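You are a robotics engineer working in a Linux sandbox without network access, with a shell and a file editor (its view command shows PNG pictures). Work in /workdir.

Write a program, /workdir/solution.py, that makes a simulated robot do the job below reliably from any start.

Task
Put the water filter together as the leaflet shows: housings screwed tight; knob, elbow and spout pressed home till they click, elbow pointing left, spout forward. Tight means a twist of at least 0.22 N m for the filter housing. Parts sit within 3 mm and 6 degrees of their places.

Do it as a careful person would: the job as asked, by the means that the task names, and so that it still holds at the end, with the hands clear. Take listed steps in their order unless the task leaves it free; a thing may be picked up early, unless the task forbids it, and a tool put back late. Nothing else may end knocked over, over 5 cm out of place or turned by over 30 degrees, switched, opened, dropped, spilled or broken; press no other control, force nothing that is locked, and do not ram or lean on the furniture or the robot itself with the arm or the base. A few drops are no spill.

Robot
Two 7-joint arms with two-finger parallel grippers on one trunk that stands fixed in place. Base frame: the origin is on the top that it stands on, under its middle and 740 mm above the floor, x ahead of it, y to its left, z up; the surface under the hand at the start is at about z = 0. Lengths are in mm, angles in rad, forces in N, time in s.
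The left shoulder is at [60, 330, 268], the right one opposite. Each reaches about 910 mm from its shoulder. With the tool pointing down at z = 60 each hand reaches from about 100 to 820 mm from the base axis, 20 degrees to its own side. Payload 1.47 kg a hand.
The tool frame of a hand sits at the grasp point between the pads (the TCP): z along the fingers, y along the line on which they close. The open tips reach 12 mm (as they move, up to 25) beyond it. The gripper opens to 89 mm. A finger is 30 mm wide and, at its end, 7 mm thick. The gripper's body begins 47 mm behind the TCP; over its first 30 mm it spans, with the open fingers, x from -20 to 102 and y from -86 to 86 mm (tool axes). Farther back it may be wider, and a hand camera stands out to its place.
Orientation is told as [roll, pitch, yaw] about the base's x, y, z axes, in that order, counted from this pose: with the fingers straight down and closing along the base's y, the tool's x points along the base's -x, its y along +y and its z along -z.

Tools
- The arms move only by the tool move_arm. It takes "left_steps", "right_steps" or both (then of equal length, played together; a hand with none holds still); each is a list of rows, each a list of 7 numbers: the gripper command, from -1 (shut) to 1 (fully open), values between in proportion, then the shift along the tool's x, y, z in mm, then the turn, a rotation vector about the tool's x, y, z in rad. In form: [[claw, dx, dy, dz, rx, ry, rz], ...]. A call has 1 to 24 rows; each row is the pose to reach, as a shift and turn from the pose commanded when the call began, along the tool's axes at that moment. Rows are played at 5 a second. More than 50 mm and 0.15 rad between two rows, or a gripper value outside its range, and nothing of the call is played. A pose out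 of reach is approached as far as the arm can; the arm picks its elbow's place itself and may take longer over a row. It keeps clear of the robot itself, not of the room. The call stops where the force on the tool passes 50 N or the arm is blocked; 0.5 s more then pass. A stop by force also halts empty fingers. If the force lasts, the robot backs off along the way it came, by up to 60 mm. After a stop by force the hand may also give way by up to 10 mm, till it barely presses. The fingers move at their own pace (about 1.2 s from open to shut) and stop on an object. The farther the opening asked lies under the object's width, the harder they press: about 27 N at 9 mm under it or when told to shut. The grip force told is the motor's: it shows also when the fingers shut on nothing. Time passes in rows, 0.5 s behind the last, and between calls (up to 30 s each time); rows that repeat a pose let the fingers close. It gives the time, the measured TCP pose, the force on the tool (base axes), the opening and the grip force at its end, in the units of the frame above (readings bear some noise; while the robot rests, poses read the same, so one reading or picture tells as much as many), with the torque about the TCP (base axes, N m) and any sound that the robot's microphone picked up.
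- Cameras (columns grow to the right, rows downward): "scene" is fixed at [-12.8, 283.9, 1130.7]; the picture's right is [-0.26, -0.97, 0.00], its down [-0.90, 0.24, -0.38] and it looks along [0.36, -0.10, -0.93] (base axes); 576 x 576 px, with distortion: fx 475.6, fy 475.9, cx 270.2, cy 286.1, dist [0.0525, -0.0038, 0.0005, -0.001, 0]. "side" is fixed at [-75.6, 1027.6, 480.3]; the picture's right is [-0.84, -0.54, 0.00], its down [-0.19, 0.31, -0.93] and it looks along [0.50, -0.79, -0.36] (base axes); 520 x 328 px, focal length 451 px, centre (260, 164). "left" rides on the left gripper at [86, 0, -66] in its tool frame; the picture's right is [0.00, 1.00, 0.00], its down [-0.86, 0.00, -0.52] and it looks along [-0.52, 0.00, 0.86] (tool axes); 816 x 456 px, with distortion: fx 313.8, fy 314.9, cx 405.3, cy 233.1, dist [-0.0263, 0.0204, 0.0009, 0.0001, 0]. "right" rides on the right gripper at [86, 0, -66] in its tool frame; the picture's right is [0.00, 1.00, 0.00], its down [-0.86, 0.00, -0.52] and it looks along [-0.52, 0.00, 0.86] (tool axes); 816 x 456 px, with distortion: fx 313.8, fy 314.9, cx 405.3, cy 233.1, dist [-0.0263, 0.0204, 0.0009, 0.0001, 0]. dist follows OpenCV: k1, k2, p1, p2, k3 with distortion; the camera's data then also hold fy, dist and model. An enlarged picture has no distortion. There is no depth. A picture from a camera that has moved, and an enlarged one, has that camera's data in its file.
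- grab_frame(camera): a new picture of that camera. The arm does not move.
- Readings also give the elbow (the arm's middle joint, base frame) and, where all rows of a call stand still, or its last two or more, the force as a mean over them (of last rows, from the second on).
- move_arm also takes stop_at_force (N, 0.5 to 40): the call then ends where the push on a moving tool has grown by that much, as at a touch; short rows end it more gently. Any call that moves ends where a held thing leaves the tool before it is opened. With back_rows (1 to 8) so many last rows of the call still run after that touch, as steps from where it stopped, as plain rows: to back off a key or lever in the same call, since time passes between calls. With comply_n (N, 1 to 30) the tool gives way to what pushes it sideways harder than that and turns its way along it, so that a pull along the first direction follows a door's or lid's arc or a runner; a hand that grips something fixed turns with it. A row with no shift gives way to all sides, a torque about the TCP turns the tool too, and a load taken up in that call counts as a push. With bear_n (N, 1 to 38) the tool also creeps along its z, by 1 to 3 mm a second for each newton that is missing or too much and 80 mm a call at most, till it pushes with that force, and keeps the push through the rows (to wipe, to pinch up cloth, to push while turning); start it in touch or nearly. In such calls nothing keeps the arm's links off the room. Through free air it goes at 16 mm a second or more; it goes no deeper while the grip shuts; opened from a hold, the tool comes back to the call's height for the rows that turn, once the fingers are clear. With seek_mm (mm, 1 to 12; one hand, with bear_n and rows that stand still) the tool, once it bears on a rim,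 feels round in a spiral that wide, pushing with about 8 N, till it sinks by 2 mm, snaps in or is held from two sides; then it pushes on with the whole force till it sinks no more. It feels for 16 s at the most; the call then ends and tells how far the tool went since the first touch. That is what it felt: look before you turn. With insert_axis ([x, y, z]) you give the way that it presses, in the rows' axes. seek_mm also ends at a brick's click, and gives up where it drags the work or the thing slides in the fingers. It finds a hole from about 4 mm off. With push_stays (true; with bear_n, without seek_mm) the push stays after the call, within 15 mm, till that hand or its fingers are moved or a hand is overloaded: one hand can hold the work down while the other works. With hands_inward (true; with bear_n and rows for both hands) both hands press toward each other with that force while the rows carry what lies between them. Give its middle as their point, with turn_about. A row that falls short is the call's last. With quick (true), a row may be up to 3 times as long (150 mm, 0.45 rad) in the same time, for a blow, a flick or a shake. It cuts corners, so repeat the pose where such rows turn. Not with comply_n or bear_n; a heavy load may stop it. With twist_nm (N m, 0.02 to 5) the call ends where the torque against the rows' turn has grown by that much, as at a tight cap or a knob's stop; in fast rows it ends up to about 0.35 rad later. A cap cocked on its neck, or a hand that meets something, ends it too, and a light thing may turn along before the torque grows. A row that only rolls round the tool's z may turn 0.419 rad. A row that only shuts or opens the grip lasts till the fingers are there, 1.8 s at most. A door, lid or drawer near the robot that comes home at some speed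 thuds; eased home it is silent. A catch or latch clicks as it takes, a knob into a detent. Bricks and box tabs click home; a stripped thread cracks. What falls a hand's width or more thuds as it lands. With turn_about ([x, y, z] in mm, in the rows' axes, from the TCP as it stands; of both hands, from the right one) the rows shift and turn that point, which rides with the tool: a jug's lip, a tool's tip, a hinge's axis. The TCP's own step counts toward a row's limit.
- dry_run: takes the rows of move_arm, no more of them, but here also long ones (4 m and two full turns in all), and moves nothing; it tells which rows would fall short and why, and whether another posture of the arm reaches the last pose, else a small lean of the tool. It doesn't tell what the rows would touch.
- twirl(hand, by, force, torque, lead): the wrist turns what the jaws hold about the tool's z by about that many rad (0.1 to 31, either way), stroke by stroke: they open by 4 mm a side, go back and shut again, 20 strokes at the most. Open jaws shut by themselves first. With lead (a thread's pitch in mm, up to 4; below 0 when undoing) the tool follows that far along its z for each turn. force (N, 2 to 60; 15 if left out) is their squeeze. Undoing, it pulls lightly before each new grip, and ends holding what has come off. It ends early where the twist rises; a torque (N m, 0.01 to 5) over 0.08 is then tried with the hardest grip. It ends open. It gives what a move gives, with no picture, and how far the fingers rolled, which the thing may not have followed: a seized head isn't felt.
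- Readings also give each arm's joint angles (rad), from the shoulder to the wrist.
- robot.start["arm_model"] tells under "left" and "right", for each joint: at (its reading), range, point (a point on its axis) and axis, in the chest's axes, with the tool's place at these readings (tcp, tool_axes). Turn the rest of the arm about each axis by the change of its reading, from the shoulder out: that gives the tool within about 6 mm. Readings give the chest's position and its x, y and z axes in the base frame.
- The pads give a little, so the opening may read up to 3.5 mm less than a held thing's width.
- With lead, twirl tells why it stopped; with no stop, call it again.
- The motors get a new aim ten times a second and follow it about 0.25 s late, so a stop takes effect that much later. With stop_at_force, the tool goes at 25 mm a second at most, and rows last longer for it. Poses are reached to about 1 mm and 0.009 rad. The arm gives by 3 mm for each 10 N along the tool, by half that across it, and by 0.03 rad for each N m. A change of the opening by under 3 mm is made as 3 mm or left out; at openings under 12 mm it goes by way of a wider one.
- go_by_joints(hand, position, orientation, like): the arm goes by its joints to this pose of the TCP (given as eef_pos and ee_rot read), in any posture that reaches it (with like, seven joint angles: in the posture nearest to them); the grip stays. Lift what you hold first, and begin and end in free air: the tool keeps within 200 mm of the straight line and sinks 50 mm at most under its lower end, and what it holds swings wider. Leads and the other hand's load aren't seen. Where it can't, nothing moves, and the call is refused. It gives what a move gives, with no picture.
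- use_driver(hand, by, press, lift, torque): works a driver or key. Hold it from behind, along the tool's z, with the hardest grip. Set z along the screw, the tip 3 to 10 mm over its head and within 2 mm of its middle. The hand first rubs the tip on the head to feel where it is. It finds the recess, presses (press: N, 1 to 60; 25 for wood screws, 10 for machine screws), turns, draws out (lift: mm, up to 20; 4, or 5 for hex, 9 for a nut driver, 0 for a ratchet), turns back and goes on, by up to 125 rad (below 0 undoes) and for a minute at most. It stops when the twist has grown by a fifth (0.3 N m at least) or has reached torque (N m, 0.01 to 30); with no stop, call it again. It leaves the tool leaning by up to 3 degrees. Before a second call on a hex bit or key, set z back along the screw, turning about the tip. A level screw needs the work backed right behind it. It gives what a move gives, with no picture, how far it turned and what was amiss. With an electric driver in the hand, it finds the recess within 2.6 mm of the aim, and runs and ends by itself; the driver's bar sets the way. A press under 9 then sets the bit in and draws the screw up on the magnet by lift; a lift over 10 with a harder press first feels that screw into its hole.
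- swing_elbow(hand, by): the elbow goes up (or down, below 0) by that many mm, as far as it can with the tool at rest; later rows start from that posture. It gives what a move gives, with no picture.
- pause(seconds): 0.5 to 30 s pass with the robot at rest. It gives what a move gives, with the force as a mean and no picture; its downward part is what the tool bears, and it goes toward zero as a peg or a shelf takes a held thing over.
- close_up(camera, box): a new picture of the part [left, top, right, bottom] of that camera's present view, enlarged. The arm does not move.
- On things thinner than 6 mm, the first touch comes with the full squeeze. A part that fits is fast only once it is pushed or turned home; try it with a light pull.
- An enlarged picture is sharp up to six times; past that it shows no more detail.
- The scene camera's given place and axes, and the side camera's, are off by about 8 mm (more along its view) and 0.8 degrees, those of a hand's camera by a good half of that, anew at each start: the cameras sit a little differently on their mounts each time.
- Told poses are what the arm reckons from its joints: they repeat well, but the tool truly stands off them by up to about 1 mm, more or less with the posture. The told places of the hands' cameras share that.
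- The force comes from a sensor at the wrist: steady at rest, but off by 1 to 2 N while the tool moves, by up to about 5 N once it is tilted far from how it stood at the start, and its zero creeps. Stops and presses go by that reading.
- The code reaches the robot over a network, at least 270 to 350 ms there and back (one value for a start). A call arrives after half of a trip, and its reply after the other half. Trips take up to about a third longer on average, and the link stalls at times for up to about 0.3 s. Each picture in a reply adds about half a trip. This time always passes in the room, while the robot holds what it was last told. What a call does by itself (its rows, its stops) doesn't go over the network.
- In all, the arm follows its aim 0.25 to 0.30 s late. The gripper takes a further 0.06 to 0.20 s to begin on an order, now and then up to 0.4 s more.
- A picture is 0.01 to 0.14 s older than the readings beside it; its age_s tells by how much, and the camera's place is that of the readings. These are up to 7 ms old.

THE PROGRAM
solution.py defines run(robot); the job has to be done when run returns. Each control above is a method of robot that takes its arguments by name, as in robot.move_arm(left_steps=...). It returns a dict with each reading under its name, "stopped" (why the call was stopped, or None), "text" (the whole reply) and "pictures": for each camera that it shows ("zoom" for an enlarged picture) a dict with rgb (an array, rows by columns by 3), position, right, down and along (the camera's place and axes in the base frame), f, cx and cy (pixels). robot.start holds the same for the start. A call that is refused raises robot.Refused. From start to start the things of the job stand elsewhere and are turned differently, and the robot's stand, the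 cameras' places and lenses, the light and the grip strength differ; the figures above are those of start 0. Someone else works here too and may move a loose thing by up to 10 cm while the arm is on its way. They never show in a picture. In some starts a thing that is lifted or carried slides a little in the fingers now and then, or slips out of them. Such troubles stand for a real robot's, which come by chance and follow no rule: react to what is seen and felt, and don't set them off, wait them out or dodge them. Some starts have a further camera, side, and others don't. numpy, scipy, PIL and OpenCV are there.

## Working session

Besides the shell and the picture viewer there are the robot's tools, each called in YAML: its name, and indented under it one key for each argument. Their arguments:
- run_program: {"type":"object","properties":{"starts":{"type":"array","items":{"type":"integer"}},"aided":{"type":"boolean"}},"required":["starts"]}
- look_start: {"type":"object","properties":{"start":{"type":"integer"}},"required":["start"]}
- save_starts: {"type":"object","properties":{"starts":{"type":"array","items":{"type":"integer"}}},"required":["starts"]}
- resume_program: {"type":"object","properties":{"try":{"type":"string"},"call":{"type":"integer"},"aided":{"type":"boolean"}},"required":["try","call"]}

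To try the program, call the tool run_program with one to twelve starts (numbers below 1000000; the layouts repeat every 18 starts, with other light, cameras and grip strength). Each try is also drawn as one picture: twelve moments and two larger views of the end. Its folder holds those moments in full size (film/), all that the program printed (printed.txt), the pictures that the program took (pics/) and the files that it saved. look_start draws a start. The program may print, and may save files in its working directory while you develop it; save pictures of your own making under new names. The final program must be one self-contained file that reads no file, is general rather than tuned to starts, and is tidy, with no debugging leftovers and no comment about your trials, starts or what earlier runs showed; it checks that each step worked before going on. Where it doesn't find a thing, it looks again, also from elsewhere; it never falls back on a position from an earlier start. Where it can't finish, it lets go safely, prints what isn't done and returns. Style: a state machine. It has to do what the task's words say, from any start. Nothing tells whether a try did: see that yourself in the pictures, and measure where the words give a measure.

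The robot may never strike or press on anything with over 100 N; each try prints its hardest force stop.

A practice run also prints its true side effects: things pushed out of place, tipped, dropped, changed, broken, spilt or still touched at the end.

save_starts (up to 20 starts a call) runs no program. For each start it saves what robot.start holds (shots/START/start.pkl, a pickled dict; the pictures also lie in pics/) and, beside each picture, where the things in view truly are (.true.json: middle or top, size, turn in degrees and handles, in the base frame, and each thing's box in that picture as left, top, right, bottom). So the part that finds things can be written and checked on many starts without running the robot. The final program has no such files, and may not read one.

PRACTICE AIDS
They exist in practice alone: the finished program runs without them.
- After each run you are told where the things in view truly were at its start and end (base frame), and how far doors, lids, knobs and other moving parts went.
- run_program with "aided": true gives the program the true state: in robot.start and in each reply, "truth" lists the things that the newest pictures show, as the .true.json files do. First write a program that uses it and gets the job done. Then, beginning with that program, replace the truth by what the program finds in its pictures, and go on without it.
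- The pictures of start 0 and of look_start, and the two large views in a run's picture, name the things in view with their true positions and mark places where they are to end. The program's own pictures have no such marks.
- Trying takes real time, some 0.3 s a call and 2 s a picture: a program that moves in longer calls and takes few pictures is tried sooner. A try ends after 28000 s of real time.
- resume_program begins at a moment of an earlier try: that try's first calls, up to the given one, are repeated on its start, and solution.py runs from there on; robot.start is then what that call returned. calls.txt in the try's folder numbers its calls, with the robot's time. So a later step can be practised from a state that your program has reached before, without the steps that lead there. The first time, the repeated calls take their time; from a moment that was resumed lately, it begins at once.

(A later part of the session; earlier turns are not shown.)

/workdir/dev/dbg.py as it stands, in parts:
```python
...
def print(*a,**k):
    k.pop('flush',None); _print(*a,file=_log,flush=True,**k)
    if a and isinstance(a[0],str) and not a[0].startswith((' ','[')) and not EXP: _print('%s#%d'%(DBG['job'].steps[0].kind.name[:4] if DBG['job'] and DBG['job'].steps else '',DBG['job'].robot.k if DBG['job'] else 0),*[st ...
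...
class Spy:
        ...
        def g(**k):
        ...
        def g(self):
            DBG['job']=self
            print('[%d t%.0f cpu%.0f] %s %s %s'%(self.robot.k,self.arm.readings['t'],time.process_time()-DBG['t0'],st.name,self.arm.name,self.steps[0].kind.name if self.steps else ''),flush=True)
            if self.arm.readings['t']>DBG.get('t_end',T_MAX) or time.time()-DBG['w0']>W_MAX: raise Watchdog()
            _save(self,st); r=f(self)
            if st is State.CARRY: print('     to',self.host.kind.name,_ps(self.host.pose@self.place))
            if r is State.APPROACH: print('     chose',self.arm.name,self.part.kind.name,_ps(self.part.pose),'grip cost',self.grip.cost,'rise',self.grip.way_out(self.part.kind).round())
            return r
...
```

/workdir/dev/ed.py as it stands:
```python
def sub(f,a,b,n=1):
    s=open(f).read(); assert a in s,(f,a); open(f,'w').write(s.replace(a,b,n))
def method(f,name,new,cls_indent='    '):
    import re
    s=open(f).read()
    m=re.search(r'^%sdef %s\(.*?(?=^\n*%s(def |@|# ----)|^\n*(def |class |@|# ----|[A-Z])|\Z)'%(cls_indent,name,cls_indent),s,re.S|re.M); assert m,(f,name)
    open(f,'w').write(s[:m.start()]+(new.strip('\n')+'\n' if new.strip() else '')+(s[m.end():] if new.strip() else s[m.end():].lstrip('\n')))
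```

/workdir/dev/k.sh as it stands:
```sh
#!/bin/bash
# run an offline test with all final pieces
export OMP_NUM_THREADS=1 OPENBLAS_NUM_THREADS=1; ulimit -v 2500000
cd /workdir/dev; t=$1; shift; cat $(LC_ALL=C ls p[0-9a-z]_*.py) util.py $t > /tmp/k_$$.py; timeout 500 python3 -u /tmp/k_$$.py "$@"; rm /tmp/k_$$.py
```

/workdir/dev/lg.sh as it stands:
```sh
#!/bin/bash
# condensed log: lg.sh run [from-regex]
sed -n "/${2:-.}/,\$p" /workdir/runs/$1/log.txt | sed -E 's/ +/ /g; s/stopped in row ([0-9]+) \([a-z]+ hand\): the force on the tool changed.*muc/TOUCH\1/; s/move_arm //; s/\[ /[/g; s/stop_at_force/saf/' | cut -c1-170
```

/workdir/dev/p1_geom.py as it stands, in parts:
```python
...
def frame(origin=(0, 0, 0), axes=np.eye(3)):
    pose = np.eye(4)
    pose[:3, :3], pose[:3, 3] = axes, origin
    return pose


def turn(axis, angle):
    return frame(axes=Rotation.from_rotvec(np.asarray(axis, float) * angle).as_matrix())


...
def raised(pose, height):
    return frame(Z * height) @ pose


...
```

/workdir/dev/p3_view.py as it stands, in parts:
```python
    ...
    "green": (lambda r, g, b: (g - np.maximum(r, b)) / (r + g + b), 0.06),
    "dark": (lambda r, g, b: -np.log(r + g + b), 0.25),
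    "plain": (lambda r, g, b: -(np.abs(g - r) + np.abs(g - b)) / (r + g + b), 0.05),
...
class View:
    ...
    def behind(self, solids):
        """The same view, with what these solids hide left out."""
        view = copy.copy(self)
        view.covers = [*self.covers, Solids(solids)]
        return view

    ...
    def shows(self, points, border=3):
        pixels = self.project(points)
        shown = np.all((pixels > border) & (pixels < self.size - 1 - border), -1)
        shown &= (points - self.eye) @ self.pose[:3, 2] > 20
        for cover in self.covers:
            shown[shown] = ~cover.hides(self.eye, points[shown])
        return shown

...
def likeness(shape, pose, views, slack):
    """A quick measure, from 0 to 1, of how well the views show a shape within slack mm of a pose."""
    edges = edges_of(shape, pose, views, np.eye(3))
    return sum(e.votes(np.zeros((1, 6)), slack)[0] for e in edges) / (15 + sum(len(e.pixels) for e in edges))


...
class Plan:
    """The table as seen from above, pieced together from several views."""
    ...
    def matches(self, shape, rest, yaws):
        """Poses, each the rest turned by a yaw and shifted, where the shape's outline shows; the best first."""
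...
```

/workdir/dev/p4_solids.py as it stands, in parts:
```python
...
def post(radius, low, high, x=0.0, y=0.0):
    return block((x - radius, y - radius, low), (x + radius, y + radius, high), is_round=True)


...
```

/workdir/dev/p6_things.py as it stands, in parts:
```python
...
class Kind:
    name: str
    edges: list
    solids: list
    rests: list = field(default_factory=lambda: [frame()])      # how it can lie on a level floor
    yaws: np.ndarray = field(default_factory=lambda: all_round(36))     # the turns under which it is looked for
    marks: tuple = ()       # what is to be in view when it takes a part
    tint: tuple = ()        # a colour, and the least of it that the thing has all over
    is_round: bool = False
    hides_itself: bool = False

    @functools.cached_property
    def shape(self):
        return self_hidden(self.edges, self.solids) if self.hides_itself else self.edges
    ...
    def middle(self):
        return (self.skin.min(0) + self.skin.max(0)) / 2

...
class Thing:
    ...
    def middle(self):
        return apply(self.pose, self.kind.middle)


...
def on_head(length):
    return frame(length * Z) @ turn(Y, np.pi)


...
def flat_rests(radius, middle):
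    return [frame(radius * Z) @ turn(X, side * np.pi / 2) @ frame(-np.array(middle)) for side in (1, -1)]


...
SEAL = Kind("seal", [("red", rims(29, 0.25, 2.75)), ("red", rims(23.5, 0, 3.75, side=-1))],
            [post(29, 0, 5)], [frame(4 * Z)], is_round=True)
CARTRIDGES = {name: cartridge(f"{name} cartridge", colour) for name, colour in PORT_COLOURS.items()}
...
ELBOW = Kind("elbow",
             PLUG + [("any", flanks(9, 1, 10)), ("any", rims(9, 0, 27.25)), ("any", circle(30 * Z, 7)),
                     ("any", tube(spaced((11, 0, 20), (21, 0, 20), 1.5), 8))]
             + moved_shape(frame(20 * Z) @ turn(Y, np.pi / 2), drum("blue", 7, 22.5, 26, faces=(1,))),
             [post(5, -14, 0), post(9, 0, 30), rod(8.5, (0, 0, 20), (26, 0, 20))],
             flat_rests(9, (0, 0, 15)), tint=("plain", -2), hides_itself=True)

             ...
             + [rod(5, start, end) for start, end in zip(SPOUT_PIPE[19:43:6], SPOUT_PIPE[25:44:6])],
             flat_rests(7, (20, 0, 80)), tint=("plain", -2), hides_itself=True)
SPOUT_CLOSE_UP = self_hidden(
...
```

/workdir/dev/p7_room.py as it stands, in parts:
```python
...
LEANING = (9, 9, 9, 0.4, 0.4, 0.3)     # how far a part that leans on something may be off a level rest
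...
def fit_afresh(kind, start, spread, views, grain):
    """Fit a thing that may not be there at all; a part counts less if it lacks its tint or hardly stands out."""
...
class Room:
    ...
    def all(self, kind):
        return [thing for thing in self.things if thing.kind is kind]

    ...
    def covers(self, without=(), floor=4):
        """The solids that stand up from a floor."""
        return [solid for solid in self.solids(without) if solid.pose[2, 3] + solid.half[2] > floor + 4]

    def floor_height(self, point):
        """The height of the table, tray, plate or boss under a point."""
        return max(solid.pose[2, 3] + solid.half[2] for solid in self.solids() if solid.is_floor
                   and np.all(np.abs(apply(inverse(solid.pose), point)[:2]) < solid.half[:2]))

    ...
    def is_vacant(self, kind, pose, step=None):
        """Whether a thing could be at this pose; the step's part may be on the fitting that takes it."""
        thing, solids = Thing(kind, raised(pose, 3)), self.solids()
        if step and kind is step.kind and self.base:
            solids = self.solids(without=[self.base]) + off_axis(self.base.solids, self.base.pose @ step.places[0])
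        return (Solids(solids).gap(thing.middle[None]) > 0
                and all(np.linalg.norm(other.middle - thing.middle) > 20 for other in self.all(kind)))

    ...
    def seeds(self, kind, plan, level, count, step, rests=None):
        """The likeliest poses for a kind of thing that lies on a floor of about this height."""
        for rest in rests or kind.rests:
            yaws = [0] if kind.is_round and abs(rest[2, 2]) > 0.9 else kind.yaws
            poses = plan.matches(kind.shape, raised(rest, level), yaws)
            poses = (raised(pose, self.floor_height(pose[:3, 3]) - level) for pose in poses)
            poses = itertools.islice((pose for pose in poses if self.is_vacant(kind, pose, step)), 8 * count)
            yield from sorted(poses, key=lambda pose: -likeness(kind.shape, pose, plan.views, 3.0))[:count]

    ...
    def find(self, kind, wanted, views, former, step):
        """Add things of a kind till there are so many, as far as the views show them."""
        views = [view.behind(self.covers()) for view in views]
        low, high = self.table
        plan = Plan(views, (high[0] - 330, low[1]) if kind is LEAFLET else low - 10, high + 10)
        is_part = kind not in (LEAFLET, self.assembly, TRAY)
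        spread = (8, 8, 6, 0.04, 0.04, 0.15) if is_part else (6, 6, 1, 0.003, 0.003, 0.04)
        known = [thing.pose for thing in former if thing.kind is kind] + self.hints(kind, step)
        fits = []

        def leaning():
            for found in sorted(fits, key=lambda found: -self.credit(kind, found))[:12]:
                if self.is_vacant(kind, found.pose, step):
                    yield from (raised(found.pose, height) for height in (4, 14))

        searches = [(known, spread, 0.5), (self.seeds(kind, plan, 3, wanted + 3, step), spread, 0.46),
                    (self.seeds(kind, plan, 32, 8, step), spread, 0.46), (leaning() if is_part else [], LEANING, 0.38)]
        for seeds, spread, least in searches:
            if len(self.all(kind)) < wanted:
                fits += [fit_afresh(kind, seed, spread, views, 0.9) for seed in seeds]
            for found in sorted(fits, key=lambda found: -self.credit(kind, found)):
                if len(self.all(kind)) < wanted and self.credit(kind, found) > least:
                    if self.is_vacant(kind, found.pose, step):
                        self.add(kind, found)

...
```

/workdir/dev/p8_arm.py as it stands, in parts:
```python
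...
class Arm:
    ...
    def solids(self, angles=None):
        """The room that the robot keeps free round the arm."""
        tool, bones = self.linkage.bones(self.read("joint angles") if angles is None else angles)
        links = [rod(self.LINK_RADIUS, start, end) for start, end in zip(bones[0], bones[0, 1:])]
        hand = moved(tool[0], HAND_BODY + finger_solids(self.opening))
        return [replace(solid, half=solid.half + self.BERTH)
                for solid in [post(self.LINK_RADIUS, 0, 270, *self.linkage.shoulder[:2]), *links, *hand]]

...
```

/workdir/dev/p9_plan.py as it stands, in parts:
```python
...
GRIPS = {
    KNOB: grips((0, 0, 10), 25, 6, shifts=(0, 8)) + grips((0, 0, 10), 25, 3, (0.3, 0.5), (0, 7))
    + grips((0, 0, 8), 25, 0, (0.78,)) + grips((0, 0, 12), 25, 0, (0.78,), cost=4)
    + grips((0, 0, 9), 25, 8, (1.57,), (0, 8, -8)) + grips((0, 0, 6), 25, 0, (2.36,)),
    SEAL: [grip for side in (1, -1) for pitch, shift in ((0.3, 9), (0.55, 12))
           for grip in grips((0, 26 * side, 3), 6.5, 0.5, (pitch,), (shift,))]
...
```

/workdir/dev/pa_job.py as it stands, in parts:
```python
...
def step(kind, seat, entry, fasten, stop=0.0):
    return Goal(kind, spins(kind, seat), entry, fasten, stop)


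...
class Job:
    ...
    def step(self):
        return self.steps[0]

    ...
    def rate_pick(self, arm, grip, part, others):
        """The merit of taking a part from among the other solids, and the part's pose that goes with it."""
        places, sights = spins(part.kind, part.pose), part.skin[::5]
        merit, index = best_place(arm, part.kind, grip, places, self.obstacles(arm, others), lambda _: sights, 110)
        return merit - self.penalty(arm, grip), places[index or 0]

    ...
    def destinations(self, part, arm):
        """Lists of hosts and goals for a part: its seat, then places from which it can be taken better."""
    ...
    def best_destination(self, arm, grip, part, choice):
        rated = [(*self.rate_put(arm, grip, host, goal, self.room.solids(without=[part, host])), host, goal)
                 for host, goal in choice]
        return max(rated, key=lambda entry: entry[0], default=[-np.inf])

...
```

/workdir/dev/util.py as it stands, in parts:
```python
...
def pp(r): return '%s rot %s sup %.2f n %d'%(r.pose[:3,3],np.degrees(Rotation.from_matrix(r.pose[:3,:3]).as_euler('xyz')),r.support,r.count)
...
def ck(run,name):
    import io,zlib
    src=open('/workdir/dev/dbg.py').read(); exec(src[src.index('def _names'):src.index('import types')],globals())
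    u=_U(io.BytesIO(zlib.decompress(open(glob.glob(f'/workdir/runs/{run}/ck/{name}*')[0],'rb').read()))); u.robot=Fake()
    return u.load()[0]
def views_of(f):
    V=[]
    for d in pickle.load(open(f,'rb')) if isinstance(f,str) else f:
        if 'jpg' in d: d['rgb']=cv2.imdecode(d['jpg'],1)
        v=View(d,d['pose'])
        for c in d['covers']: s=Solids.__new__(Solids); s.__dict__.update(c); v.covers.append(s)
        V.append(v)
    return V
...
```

View /workdir/pics/a.png

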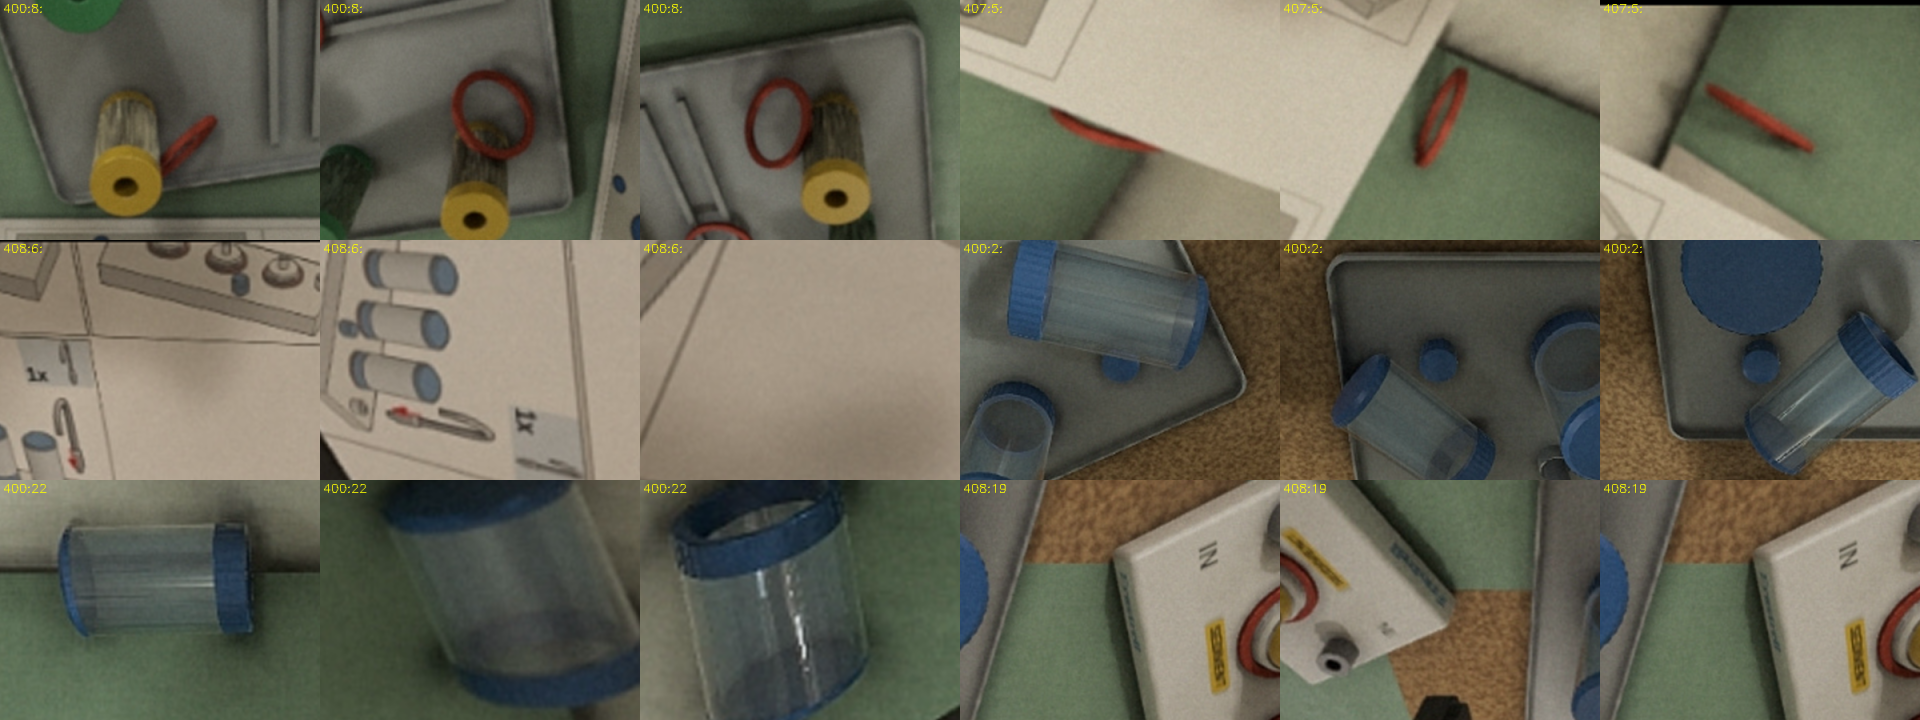

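```bash
cd /workdir/dev; sed -n 1,119p p2_outline.py | grep -n "def \|\"\"\"" ; sed -n '/^def rims/,/^def flanks/p' p2_outline.py; cat p5_hand.py; sed -n '/^class Solid/,$p' p4_solids.py; cat t47.py
```

```text
8:def round_about(radius):
14:def circle(centre, radius, facing=1):
15:    """A round edge on a face that looks up (facing 1) or down (facing -1)."""
18:    def feature(eye):
24:def rims(radius, low, high, side=1, faces=(-1, 1)):
25:    """The stretches of a cylinder's two rims that bound it (side 1) or its bore (side -1).
28:    """
31:    def feature(eye):
42:def ridges(profile):
43:    """The stretches of a convex turned body's ridges that bound it; the profile runs upward, as (radius, height)."""
48:    def feature(eye):
58:def tube(path, radius):
59:    """Both flanks of a round rod along the path."""
63:    def feature(eye):
73:def spaced(start, end, step=3.0):
78:def flanks(radius, low, high):
82:def line(start, end, outward, step=3.0, seen_from=0):
83:    """A straight edge, if need be only as seen from outside (seen_from 1) or from inside (-1)."""
88:    def feature(eye):
94:def oblong(centre, half_x, half_y, corner, **manner):
95:    """The four sides of a level rectangle, without its corners."""
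104:def placed(pose, feature):
107:    def moved(eye):
113:def drum(colour, radius, low, high, faces=(-1, 1)):
117:def moved_shape(pose, shape):
def rims(radius, low, high, side=1, faces=(-1, 1)):
    """The stretches of a cylinder's two rims that bound it (side 1) or its bore (side -1).

    faces names the ends that are bare: -1 the lower one, 1 the upper one.
    """
    outward, tangent = round_about(radius)

    def feature(eye):
        found = []
        for height, facing in ((low, -1), (high, 1)):
            points = radius * outward + height * Z
            wall_seen = side * np.sum(outward * (eye - points), 1) > 0
            bounds = wall_seen != (facing in faces and (eye[2] - height) * facing > 0)
            found.append((points[bounds], tangent[bounds], side * outward[bounds] + facing * Z))
        return tuple(np.concatenate(column) for column in zip(*found))
    return feature


def ridges(profile):
    """The stretches of a convex turned body's ridges that bound it; the profile runs upward, as (radius, height)."""
    slopes = np.diff([(0, profile[0][1]), *profile, (0, profile[-1][1])], axis=0)
    outward, tangent = round_about(profile[0][0])
    normals = [rise * outward - spread * Z for spread, rise in unit(slopes)]

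    def feature(eye):
        found = []
        for (radius, height), below, above in zip(profile, normals, normals[1:]):
            points = radius * outward + height * Z
            bounds = np.sum(below * (eye - points), 1) * np.sum(above * (eye - points), 1) < 0
            found.append((points[bounds], tangent[bounds], (below + above)[bounds]))
        return tuple(np.concatenate(column) for column in zip(*found))
    return feature


def tube(path, radius):
    """Both flanks of a round rod along the path."""
    path = np.asarray(path, float)
    tangent = unit(np.gradient(path, axis=0))

    def feature(eye):
        sight = eye - path
        sight -= tangent * np.sum(sight * tangent, 1, keepdims=True)
        lean = np.minimum(radius / np.linalg.norm(sight, axis=1, keepdims=True), 1)
        across = np.cross(tangent, unit(sight)) * np.sqrt(1 - lean ** 2)
        outward = np.concatenate([lean * unit(sight) + across, lean * unit(sight) - across])
        return np.tile(path, (2, 1)) + radius * outward, np.tile(tangent, (2, 1)), outward
    return feature


def spaced(start, end, step=3.0):
    count = max(2, int(np.linalg.norm(np.subtract(end, start)) / step) + 1)
    return np.linspace(start, end, count)


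def flanks(radius, low, high):

# --------------------------------------------------------------------------------------
# The hand, in the tool's frame
# --------------------------------------------------------------------------------------

FULL_OPENING = 89.0
DOWN = frame(axes=np.diag([-1.0, 1.0, -1.0]))
CAMERA_MOUNT = frame((86.5, 0, -66.8), Rotation.from_matrix(
    [[0, -0.8562, -0.5167], [1, 0, 0], [0, -0.5167, 0.8562]]).as_matrix())
CAMERA_SLANT = np.arcsin(0.5167)


def tip_reach(opening):
    """How far the fingertips stand beyond the TCP: the fingers swing on links of 55 mm."""
    return np.sqrt(55 ** 2 - (opening / 2 - 8.9) ** 2) - 30


def finger_solids(opening):
    inner, tip = opening / 2, tip_reach(opening)
    steps = ((0, 7, tip - 12, tip), (0, 14, tip - 38, tip - 12), (3, 25, tip - 50, tip - 38),
             (3, 33, tip - 62, tip - 50), (3, max(42, 53 - inner), -100, tip - 62))
    return [block((-16, side * (inner + near), back), (16, side * (inner + far), front))
            for side in (1, -1) for near, far, back, front in steps]


HAND_BODY = [
    block((-23, -52, -77), (23, 52, -47)), block((-38, -52, -150), (38, 52, -77)),
    post(42, -260, -150), block((-58, -16, -120), (-34, 16, -82)), block((-12, -56, -174), (12, -38, -153)),
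    block((73, -13, -99), (110, 13, -67)), rod(13, (36, 0, -122), (82, 0, -90)),
]


@functools.lru_cache(None)
def finger_skin(opening):
    return skin(finger_solids(opening), 11)


@functools.lru_cache(None)
def hand_skin(opening):
    return np.r_[finger_skin(opening), skin(HAND_BODY, 22)]


def finger_outline(opening):
    """The edges of the wide open fingers against the room, as the hand's camera sees them."""
    tip = tip_reach(opening)
    edges = (((-14.85, 0, -35), (-14.85, 0, -10), -X), ((-9, 0, -1.25), (8, 0, -1.25), Z),
             ((16, 6.8, -19), (16, 6.8, -8), Y), ((8, 13.7, -37), (8, 13.7, -18), Y),
             ((14, 2.6, -0.5), (14, 5.6, -0.5), Z))
    shift = np.array([0, opening / 2, tip])
    return [("dark", line((start + shift) * mirror, (end + shift) * mirror, outward * mirror, step=0.6))
            for mirror in ((1, 1, 1), (1, -1, 1)) for start, end, outward in edges]


def fit_mount(views, opening):
    """Where the camera really sits on the hand, from how it sees the open fingers."""
    for view in views:
        view.place(CAMERA_MOUNT)
        view.covers.clear()
    outline = moved_shape(inverse(CAMERA_MOUNT), finger_outline(opening))
    found = fit(outline, CAMERA_MOUNT, [10, 10, 10, 0.02, 0.02, 0.02], views, grain=0.08)
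    return replace(found, pose=CAMERA_MOUNT @ inverse(found.pose) @ CAMERA_MOUNT)

class Solid:
    pose: np.ndarray
    half: np.ndarray
    is_round: bool = False
    is_floor: bool = False      # a well-known surface that the fingers may come close to


def block(low, high, **manner):
    return Solid(frame(np.add(low, high) / 2), np.abs(np.subtract(high, low)) / 2, **manner)


def rod(radius, start, end):
    along = np.subtract(end, start)
    axes = Rotation.align_vectors([along], [Z])[0].as_matrix()
    half = np.array([radius, radius, np.linalg.norm(along) / 2])
    return Solid(frame(np.add(start, end) / 2, axes), half, is_round=True)


def post(radius, low, high, x=0.0, y=0.0):
    return block((x - radius, y - radius, low), (x + radius, y + radius, high), is_round=True)


def moved(pose, solids):
    return [replace(solid, pose=pose @ solid.pose) for solid in solids]


def off_axis(solids, pose):
    """The solids that don't stand right under or over a pose."""
    return [solid for solid in solids if np.linalg.norm((solid.pose - pose)[:2, 3]) > 3]


def skin(solids, step=12.0):
    """Points all over the solids' surfaces."""
    found = []
    for solid in solids:
        ticks = [np.linspace(-1, 1, int(np.ceil(2 * half / step)) + 1) for half in solid.half]
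        grid = np.stack(np.meshgrid(*ticks), -1).reshape(-1, 3)
        grid = grid[np.abs(grid).max(1) == 1]
        if solid.is_round:
            grid[:, :2] = unit(grid[:, :2]) * np.abs(grid[:, :2]).max(1, keepdims=True)
        found.append(apply(solid.pose, grid * solid.half))
    return np.concatenate(found)


class Solids:
    FLOOR_GAIN = 8.0            # a gap to a floor counts this many times

    def __init__(self, solids):
        self.back = np.array([inverse(solid.pose) for solid in solids])
        self.middle = np.array([solid.pose[:3, 3] for solid in solids])
        self.half = np.array([solid.half for solid in solids])[:, None]
        self.size = np.linalg.norm(self.half[:, 0], axis=1)
        self.is_round = np.array([solid.is_round for solid in solids])[:, None]
        self.gain = np.array([self.FLOOR_GAIN if solid.is_floor else 1.0 for solid in solids])[:, None]

    def _local(self, points, which=slice(None)):
        back = self.back[which]
        return np.atleast_2d(points) @ back[:, :3, :3].transpose(0, 2, 1) + back[:, None, :3, 3]

    def _gaps(self, points, which=slice(None)):
        local = np.abs(self._local(points, which))
        radial = np.hypot(local[..., :1], local[..., 1:2])
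        across = np.where(self.is_round[which, None], radial * (1, 0), local[..., :2])
        out = np.concatenate([across, local[..., 2:]], -1) - self.half[which]
        return np.linalg.norm(np.maximum(out, 0), axis=-1) + np.minimum(out.max(-1), 0)

    def gap(self, points, radii=0.0, enough=40.0):
        """The least distance from balls round the points to any solid, up to enough."""
        middle = points.mean(0)
        size = np.max(np.linalg.norm(points - middle, axis=1) + radii)
        near = self._gaps(middle)[:, 0] < size + enough
        return float(np.min((self._gaps(points, near) - radii) * self.gain[near], initial=enough))

    def hides(self, eye, points):
        """Which of the points have a solid between them and the eye."""
        rays = points + 2.5 * unit(eye - points) - eye
        to_middle = self.middle - eye
        reach = np.sqrt(np.maximum(np.sum(to_middle ** 2, 1) - self.size ** 2, 0))
        ray_index, index = np.nonzero((unit(rays) @ to_middle.T > reach) | (reach == 0))
        start, half = self._local(eye)[index, 0].T, self.half[index, 0].T
        ray = np.einsum("nij,nj->in", self.back[index, :3, :3], rays[ray_index]) + 1e-9
        one, other = (-half - start) / ray, (half - start) / ray
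        enter, leave = np.minimum(one, other).max(0), np.maximum(one, other).min(0)
        a, b = ray[0] ** 2 + ray[1] ** 2, ray[0] * start[0] + ray[1] * start[1]
        root = np.sqrt(np.maximum(b * b - a * (start[0] ** 2 + start[1] ** 2 - half[0] ** 2), 0))
        enter = np.where(self.is_round[index, 0], np.maximum(enter, (-b - root) / a), enter)
        leave = np.where(self.is_round[index, 0], np.minimum(leave, (-b + root) / a), leave)
        return np.bincount(ray_index[np.maximum(enter, 0) < np.minimum(leave, 1)], minlength=len(points)) > 0


def self_hidden(shape, solids):
    """The shape without the edges that its own solids hide."""
    cover = Solids([replace(solid, half=solid.half - 0.7) for solid in solids])

    def merged(features, eye):
        columns = [np.concatenate(column) for column in zip(*(feature(eye) for feature in features))]
        seen = ~cover.hides(eye, columns[0])
        return [column[seen] for column in columns]

    return [(colour, functools.partial(merged, [feature for its, feature in shape if its == colour]))
            for colour in dict(shape)]
for a in sys.argv[1:]:
    job=ck('034_start'+a.split(':')[0],a.split(':')[1]+'_CHOOSE'); job.failures.clear(); job.park=lambda a:None
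    for q in job.room.all(job.step.kind): q.pose=job.room.on_floor(q.kind,q.pose)
    t=time.time(); st=job.on_choose(); print(a,st,'%.0fs'%(time.time()-t))
    if st is State.APPROACH: print('   ',job.arm.name,GRIPS[job.part.kind].index(job.grip),job.grip.point,job.grip.cost)
    for part in job.room.all(job.step.kind):
        t=time.time(); w=next(job.ways_to_nudge(part),None)
        print('   ',part.kind.name,part.middle.round(),w and (w[0].name,NUDGES.index(w[1]),w[2][:3,3].round(),w[3].round()),'%.0fs'%(time.time()-t))
```

```bash
cd /workdir/dev; grep -h "op [3-7]\.[0-9]" ../runs/036_start404/log.txt | head -3; cat > e_tmp.py <<'E'
from ed import *
sub('p3_view.py','''"dark": (lambda r, g, b: -np.log(r + g + b), 0.25),''','''"dark": (lambda r, g, b: -np.log(g), 0.25),''')
sub('p6_things.py','''    yaws: np.ndarray = field(''','''    leans: list = field(default_factory=list)       # how else it may end up when it falls
    yaws: np.ndarray = field(''')
sub('p6_things.py','''[post(29, 0, 5)], [frame(4 * Z)], is_round=True)''','''[post(29, 0, 5)], [frame(4 * Z)], [frame(27.5 * Z) @ turn(Y, 1.25)], is_round=True)''')
sub('p6_things.py','''flat_rests(9, (0, 0, 15)), tint''','''flat_rests(9, (0, 0, 15)), [on_head(30) @ turn(Y, -0.15)], tint''')
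sub('p6_things.py','''flat_rests(7, (20, 0, 80)), tint''','''flat_rests(7, (20, 0, 80)), [turn(Y, 0.8) @ frame(14 * Z)], tint''')
sub('p6_things.py','''(self.seeds(kind, plan, 32, 8, step), spread, 0.46), (leaning() if is_part else [], LEANING, 0.38)]''','''(self.seeds(kind, plan, 32, 8, step), spread, 0.46),
                    (self.seeds(kind, plan, 3, 8, step, kind.leans), LEANING, 0.46),
                    (leaning() if is_part else [], LEANING, 0.38)]''')
sub('p6_things.py','''for rest in rests or kind.rests:''','''for rest in kind.rests if rests is None else rests:''')
E
python3 e_tmp.py; cat > t62.py <<'E'
for a in sys.argv[1:]:
    s,call,n=a.split(':')
    J=ck(f'036_start{s}',call+'_'); R=J.room
    V=views_of(f'/workdir/runs/036_start{s}/survey{n}.pkl'); kind=J.step.kind
    R.things=[t for t in R.things if not (t.kind is kind and not t.is_sure)]; R.phantoms.clear()
    before=list(R.things); t0=time.time()
    _add=Room.add
    def add(self,k,f): print('   add',k.name,Thing(k,f.pose).middle,pp(f),'merit %.2f'%f.merit); _add(self,k,f)
    Room.add=add
    R.find(kind,[g.kind for g in J.steps].count(kind),V,[],J.step); Room.add=_add
    print(a,kind.name,'%.0fs'%(time.time()-t0))
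    pickle.dump([t.pose for t in R.things if t not in before and t.kind is kind],open(f'/tmp/pose_{s}_{call}.pk','wb'))
E
for s in 400 407 411 413; do grep "SURVEY\|survey " ../runs/036_start$s/log.txt | tr -s ' ' | cut -c1-40 | tr '\n' ' ' | sed 's/t[0-9]* cpu[0-9]*\] SURVEY \(right\|left\)//g; s/views//g; s/survey/s/g'; echo; done
```

```text
     #129 move_arm {} at [410.7 354.6  40.5] op 5.6 F[-0.2 -0.5  1.2] T[-0.03, -0.04, -0.02]  
     #168 move_arm {} at [358.1 357.   41.7] op 5.3 F[ 0.1 -0.4  0.5] T[0.1, 0.01, -0.03]  
     #177 move_arm {'stop_at_force': 6} at [ 549.5 -153.6  103.1] op 5.3 F[-0.2 -0.1 -0.2] T[0.04, -0.02, 0.02]  
[34  knob  s 1 12  [124  knob  s 2 3  [148  knob  s 3 12  [202  knob  s 4 12  [256  knob  s 5 12  [329  seal  s 6 3   s 7 15   s 8 25  [488  seal  s 9 12   s 10 22  [563  seal  s 11 12   s 12 22  [637  seal  s 13 12   s 14 22  [711  seal  s 15 12   s 16 22  [785  seal  s 17 12   s 18 22  [916  carbon c  s 19 3  [1047  housing  s 20 3  [1191  housing  s 21 3  [1316  housing  s 22 12  
[32  knob  s 1 12  [141  seal  s 2 3  [208  seal  s 3 3   s 4 15   s 5 25  [339  seal  s 6 12   s 7 22  [413  seal  s 8 12   s 9 22  [487  seal  s 10 12   s 11 22  [561  seal  s 12 12   s 13 22  [635  seal  s 14 12   s 15 22  [729  sediment  s 16 3  [824  carbon c  s 17 3   s 18 15   s 19 25  [908  carbon c  s 20 12   s 21 22  [982  carbon c  s 22 12   s 23 22  [1056  carbon   s 24 12   s 25 22  [1130  carbon   s 26 12   s 27 22  [1225  mineral  s 28 3  
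[32  knob  s 1 12  [100  knob  s 2 3  [173  seal  s 3 3  [281  seal  s 4 3  [325  seal  s 5 3  [434  carbon ca  s 6 3  [506  mineral c  s 7 3  [587  housing  s 8 3  [821  housing  s 9 3  [962  elbow  s 10 3  [986  elbow  s 11 12  [1037  elbow  s 12 12   s 13 22  [1111  elbow  s 14 12   s 15 22  [1185  elbow  s 16 12   s 17 22  [1277  spout  s 18 3  [1300  spout  s 19 12   s 20 22  
[33  knob  s 1 12  [106  knob  s 2 3  [139  knob  s 3 3  [262  seal  s 4 3  [337  seal  s 5 3  [445  sediment c  s 6 3  [620  housing  s 7 3  [1076  spout  s 8 3   s 9 15  [1140  spout  s 10 12  [1209  spout  s 11 3   s 12 15   s 13 25  [1303  spout  s 14 12  Traceback (most recent call last):
  File "/workdir/dev/e_tmp.py", line 8, in <module>
    sub('p6_things.py','''(self.seeds(kind, plan, 32, 8, step), spread, 0.46), (leaning() if is_part else [], LEANING, 0.38)]''','''(self.seeds(kind, plan, 32, 8, step), spread, 0.46),
    ~~~^^^^^^^^^^^^^^^^^^^^^^^^^^^^^^^^^^^^^^^^^^^^^^^^^^^^^^^^^^^^^^^^^^^^^^^^^^^^^^^^^^^^^^^^^^^^^^^^^^^^^^^^^^^^^^^^^^^^^^^^^^^^^^^^^^^^^^^^^^^^^^^^^^^^^^^^^^^^^^^^^^^^^^^^^^^^^^^^^
                        (self.seeds(kind, plan, 3, 8, step, kind.leans), LEANING, 0.46),
                        ^^^^^^^^^^^^^^^^^^^^^^^^^^^^^^^^^^^^^^^^^^^^^^^^^^^^^^^^^^^^^^^^
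                        (leaning() if is_part else [], LEANING, 0.38)]''')
                        ^^^^^^^^^^^^^^^^^^^^^^^^^^^^^^^^^^^^^^^^^^^^^^^^^^
  File "/workdir/dev/ed.py", line 2, in sub
    s=open(f).read(); assert a in s,(f,a); open(f,'w').write(s.replace(a,b,n))
                             ^^^^^^
AssertionError: ('p6_things.py', '(self.seeds(kind, plan, 32, 8, step), spread, 0.46), (leaning() if is_part else [], LEANING, 0.38)]')
```

```bash
cd /workdir/dev; grep -n -A3 "searches = " p6_things.py p7_room.py; grep -n "def seeds" p6_things.py p7_room.py; cat ed.py
```

```text
p7_room.py:160:        searches = [(known, spread, 0.5), (self.seeds(kind, plan, 3, wanted + 3, step), spread, 0.46),
p7_room.py-161-                    (self.seeds(kind, plan, 32, 8, step), spread, 0.46), (leaning() if is_part else [], LEANING, 0.38)]
p7_room.py-162-        for seeds, spread, least in searches:
p7_room.py-163-            if len(self.all(kind)) < wanted:
p7_room.py:119:    def seeds(self, kind, plan, level, count, step, rests=None):
def sub(f,a,b,n=1):
    s=open(f).read(); assert a in s,(f,a); open(f,'w').write(s.replace(a,b,n))
def method(f,name,new,cls_indent='    '):
    import re
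    s=open(f).read()
    m=re.search(r'^%sdef %s\(.*?(?=^\n*%s(def |@|# ----)|^\n*(def |class |@|# ----|[A-Z])|\Z)'%(cls_indent,name,cls_indent),s,re.S|re.M); assert m,(f,name)
    open(f,'w').write(s[:m.start()]+(new.strip('\n')+'\n' if new.strip() else '')+(s[m.end():] if new.strip() else s[m.end():].lstrip('\n')))
```

```bash
cd /workdir/dev; cat > e_tmp.py <<'E'
from ed import *
sub('p7_room.py','''(self.seeds(kind, plan, 32, 8, step), spread, 0.46), (leaning() if is_part else [], LEANING, 0.38)]''','''(self.seeds(kind, plan, 32, 8, step), spread, 0.46),
                    (self.seeds(kind, plan, 3, 8, step, kind.leans), LEANING, 0.46),
                    (leaning() if is_part else [], LEANING, 0.38)]''')
sub('p7_room.py','''for rest in rests or kind.rests:''','''for rest in kind.rests if rests is None else rests:''')
E
python3 e_tmp.py; (./k.sh t62.py 400:488:6 400:488:7 407:339:4 407:339:5 > /tmp/o1 2>&1 & ./k.sh t62.py 407:908:17 411:962:10 413:1076:8 411:1277:18 > /tmp/o2 2>&1; wait; cat /tmp/o1 /tmp/o2)
```

```text
   add seal [336.52 331.46  13.47] [336.51 331.47  10.97] rot [ 0.02  0.14 -0.  ] sup 0.94 n 225 merit 0.88
400:488:6 seal 0s
   add seal [337.18 331.64  13.29] [337.18 331.65  10.79] rot [ 0.34  0.05 -0.  ] sup 0.82 n 640 merit 0.80
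400:488:7 seal 2s
   add seal [320.88 -43.61   9.43] [320.89 -43.66   6.93] rot [-1.11 -0.18 -0.  ] sup 0.68 n 412 merit 0.66
407:339:4 seal 1s
   add seal [321.55 -43.78   9.41] [321.55 -43.84   6.91] rot [-1.28  0.    0.01] sup 0.65 n 694 merit 0.63
407:339:5 seal 2s
   add carbon cartridge [ 379.71 -106.29   16.28] [ 341.1  -125.22   16.37] rot [ 178.34   89.88 -155.54] sup 0.53 n 123 merit 0.48
407:908:17 carbon cartridge 1s
   add elbow [ 482.9  -505.85   23.59] [ 483.04 -512.87   33.13] rot [-178.43   11.18   89.41] sup 0.78 n 159 merit 0.72
411:962:10 elbow 7s
   add spout [ 389.67 -131.12   42.81] [ 405.32 -196.62   13.5 ] rot [ -1.67  43.86 101.75] sup 0.79 n 314 merit 0.75
413:1076:8 spout 8s
   add spout [ 378.79 -315.52   36.79] [ 405.56 -383.91   38.35] rot [ 91.37  -0.14 178.76] sup 0.52 n 262 merit 0.49
411:1277:18 spout 6s
```

```bash
cd /workdir/dev; cat > t61.py <<'E'
for a in sys.argv[1:]:
  s,call,n,kind,p=a.split(':'); p=np.array(eval(p),float); kind=eval(kind)
  J=ck(f'036_start{s}',call+'_'); R=J.room
  V=views_of(f'/workdir/runs/036_start{s}/survey{n}.pkl')
  V=[v.behind(R.covers()) for v in V]
  plan=Plan(V,R.table[0]-10,R.table[1]+10); print(a,len(V),sum(v.shows(p[None])[0] for v in V))
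  for rest in kind.leans:
    level=3
    yaws = [0] if kind.is_round and abs(rest[2, 2]) > 0.9 else kind.yaws
    for i,pose in enumerate(itertools.islice(plan.matches(kind.shape, raised(rest, level), yaws),200)):
        m=Thing(kind,pose).middle
        if np.linalg.norm((m-p)[:2])<40:
            pose=raised(pose,R.floor_height(pose[:3,3])-level)
            f=fit_afresh(kind,pose,LEANING,V,.9); g=fit_afresh(kind,f.pose,LEANING,V,.9)
            print(i,m,np.degrees(np.arctan2(pose[1,2],pose[0,2])).round(),'vac',R.is_vacant(kind,pose,J.step),R.is_vacant(kind,f.pose,J.step),'like %.2f'%likeness(kind.shape,pose,V,3.),pp(f),'merit %.2f'%f.merit,pp(g))
E
./k.sh t61.py 400:488:6:SEAL:456,263,27 400:488:7:SEAL:456,263,27 407:339:4:SEAL:584,-104,29 407:339:5:SEAL:584,-104,29
```

```text
400:488:6:SEAL:456,263,27 3 3
0 [465.52 274.82  31.29] 50.0 vac True True like 0.57 [465.39 276.2   27.  ] rot [-2.82 56.44 49.16] sup 0.85 n 204 merit 0.79 [465.38 276.21  26.9 ] rot [-2.76 56.39 49.18] sup 0.85 n 204
9 [471.81 297.95  31.29] -120.0 vac True True like 0.26 [471.8  297.66  32.04] rot [   5.26   77.11 -117.69] sup 0.17 n 42 merit 0.13 [472.47 297.75  31.37] rot [   8.47   75.87 -116.51] sup 0.18 n 44
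400:488:7:SEAL:456,263,27 15 7
0 [468.19 284.05  31.29] 60.0 vac True True like 0.58 [465.89 276.2   26.84] rot [ 8.1  56.53 62.36] sup 0.88 n 518 merit 0.86 [465.9  276.16  26.78] rot [ 8.18 56.45 62.37] sup 0.88 n 516
407:339:4:SEAL:584,-104,29 15 3
1 [583.19 -93.77  31.29] 110.0 vac True True like 0.38 [ 584.88 -104.94   29.08] rot [ 82.51  87.32 177.17] sup 0.67 n 168 merit 0.62 [ 584.88 -105.02   29.24] rot [ 84.8   87.33 179.28] sup 0.67 n 168
407:339:5:SEAL:584,-104,29 25 4
1 [583.19 -93.77  31.29] 110.0 vac True True like 0.38 [ 584.87 -105.03   29.27] rot [ 80.7   87.26 175.37] sup 0.67 n 224 merit 0.63 [ 584.88 -105.08   29.4 ] rot [ 82.96  87.27 177.46] sup 0.68 n 226
```

```bash
cd /workdir/dev; ./lg.sh 036_start400 'survey 6 ' | grep -v "fit \|#\|found \(hous\|spout\|elbow\|knob\|carb\|min\|sed\|base\|other\)" | head -40 | cut -c1-140
```

```text
 survey 6 3 views
 found seal [236.4 312.8 9.6] [-0.2 0.1 0. ] True T [239. 312. 15.] y10.0 t0 d[-2.6 0.8 -2.9]
 found seal [336.6 331.5 11. ] [0.1 0.1 0. ] True T [337. 331. 15.] y10.0 t0 d[-0.4 0.5 -1.5]
 survey 7 15 views
 found seal [337.2 331.7 10.9] [0.4 0.1 -0. ] True T [337. 331. 15.] y10.0 t0 d[0.2 0.6 -1.6]
 found seal [238.8 313.4 10.8] [0.2 -0.3 0. ] True T [239. 312. 15.] y10.0 t0 d[-0.2 1.4 -1.7]
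 survey 8 25 views
 found seal [337.7 331.3 11.1] [0.4 -0. -0. ] True T [337. 331. 15.] y10.0 t0 d[0.7 0.3 -1.4]
 found seal [239.2 313. 10.8] [0.4 -0.5 0. ] True T [239. 312. 15.] y10.0 t0 d[0.1 1. -1.7]
[413 t805 cpu166] MAKE_ROOM left seal
[413 t805 cpu169] INSPECT left seal
[413 t805 cpu169] CHOOSE left seal
 chose left seal [337.7 331.3 11.1] [-0.3 0.3 -135. ] grip cost 5.699999999999999 rise 19.0
[413 t805 cpu173] APPROACH left seal
 true [337. 331. 15.] y10.0 t0 d[-0.2 -0.4 -0.4]
 true [337. 331. 15.] y10.0 t0 d[-0.2 -0.3 0.7]
[421 t847 cpu173] GRIP left seal
[426 t854 cpu173] CARRY left seal
 to base [494.7 -3.2 30.9] [-0.1 -0.1 -82.5]
[428 t859 cpu174] ALIGN left seal
[438 t871 cpu174] DROP left seal
[444 t883 cpu174] RELEASE left seal
[446 t886 cpu174] VERIFY left seal
[450 t889 cpu174] INSPECT left seal
[450 t889 cpu174] CHOOSE left seal
 chose left seal [239.2 313. 10.8] [-0.3 -0.6 60. ] grip cost 9.1 rise 22.0
[450 t889 cpu176] APPROACH left seal
 true [239. 312. 15.] y10.0 t0 d[-0.6 0.8 -0.6]
 true [239. 312. 15.] y10.0 t0 d[-0.3 1. 0.3]
[458 t906 cpu177] GRIP left seal
[463 t914 cpu177] CARRY left seal
 to base [442.7 -70.3 31.2] [-0.1 0. 172.7]
[465 t921 cpu177] ALIGN left seal
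[475 t933 cpu178] DROP left seal
[481 t946 cpu178] RELEASE left seal
[483 t948 cpu178] VERIFY left seal
[487 t952 cpu178] INSPECT left seal
[487 t952 cpu178] CHOOSE left seal
[487 t952 cpu178] NUDGE left seal
nudge: no seal is to be seen
```

```bash
cd /workdir/dev; cat > t63.py <<'E'
J=ck('036_start412','1003_CHOOSE'); R=J.room; part=R.all(ELBOW)[0]
print([(t.kind.name,t.middle.round()) for t in R.things])
for arm in J.arms:
  D=list(J.destinations(part,arm)); print(arm.name,[[(h.kind.name,len(g.places)) for h,g in d] for d in D])
  for i,g in enumerate(GRIPS[ELBOW]):
    m=J.rate_pick(arm,g,part,R.solids(without=[part]))[0]
    r=[J.best_destination(arm,g,part,d)[0] for d in D[:2]]
    if g.width==35: print(arm.name,i,g.cost,g.tool[:3,2],'pick %.1f'%m,r)
E
./k.sh t63.py
```

```text
[('wall', array([988.,   0., 700.])), ('leaflet', array([642., 472., 121.])), ('tray', array([346., 365.,   6.])), ('tray', array([ 342., -280.,    7.])), ('holder', array([ 342., -322.,   13.])), ('holder', array([ 442., -324.,   13.])), ('base', array([475., -42.,  70.])), ('spout', array([ 440., -351.,   86.])), ('elbow', array([ 599., -198.,    9.]))]
left [[('base', 1)], [('holder', 8)], [('floor', 96)], [('floor', 96)]]
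left 10 10.5 [-0.   -0.7  -0.71] pick -inf [-inf, np.float64(11.419924429256703)]
left 11 10.5 [ 0.    0.7  -0.71] pick -inf [-inf, np.float64(8.332468315061892)]
left 12 10.5 [-0.    0.7  -0.71] pick -inf [-inf, np.float64(11.413748140498935)]
left 13 10.5 [ 0.   -0.7  -0.71] pick -inf [-inf, np.float64(11.419924429256703)]
left 14 15.700000000000001 [-0. -1. -0.] pick -inf [-inf, -inf]
left 15 15.700000000000001 [ 0.  1. -0.] pick -inf [-inf, -inf]
left 16 15.700000000000001 [-0.  1. -0.] pick -inf [-inf, -inf]
left 17 15.700000000000001 [ 0. -1. -0.] pick -inf [-inf, -inf]
right [[('base', 1)], [('holder', 8)], [('floor', 96)], [('floor', 96)]]
right 10 10.5 [-0.   -0.7  -0.71] pick -inf [-inf, np.float64(22.191441558512217)]
right 11 10.5 [ 0.    0.7  -0.71] pick -inf [-inf, np.float64(19.396533954938043)]
right 12 10.5 [-0.    0.7  -0.71] pick -inf [-inf, np.float64(22.041532543102576)]
right 13 10.5 [ 0.   -0.7  -0.71] pick -inf [-inf, np.float64(23.391126930700295)]
right 14 15.700000000000001 [-0. -1. -0.] pick -inf [-inf, -inf]
right 15 15.700000000000001 [ 0.  1. -0.] pick 18.3 [-inf, -inf]
right 16 15.700000000000001 [-0.  1. -0.] pick 7.0 [-inf, -inf]
right 17 15.700000000000001 [ 0. -1. -0.] pick -inf [-inf, -inf]
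```

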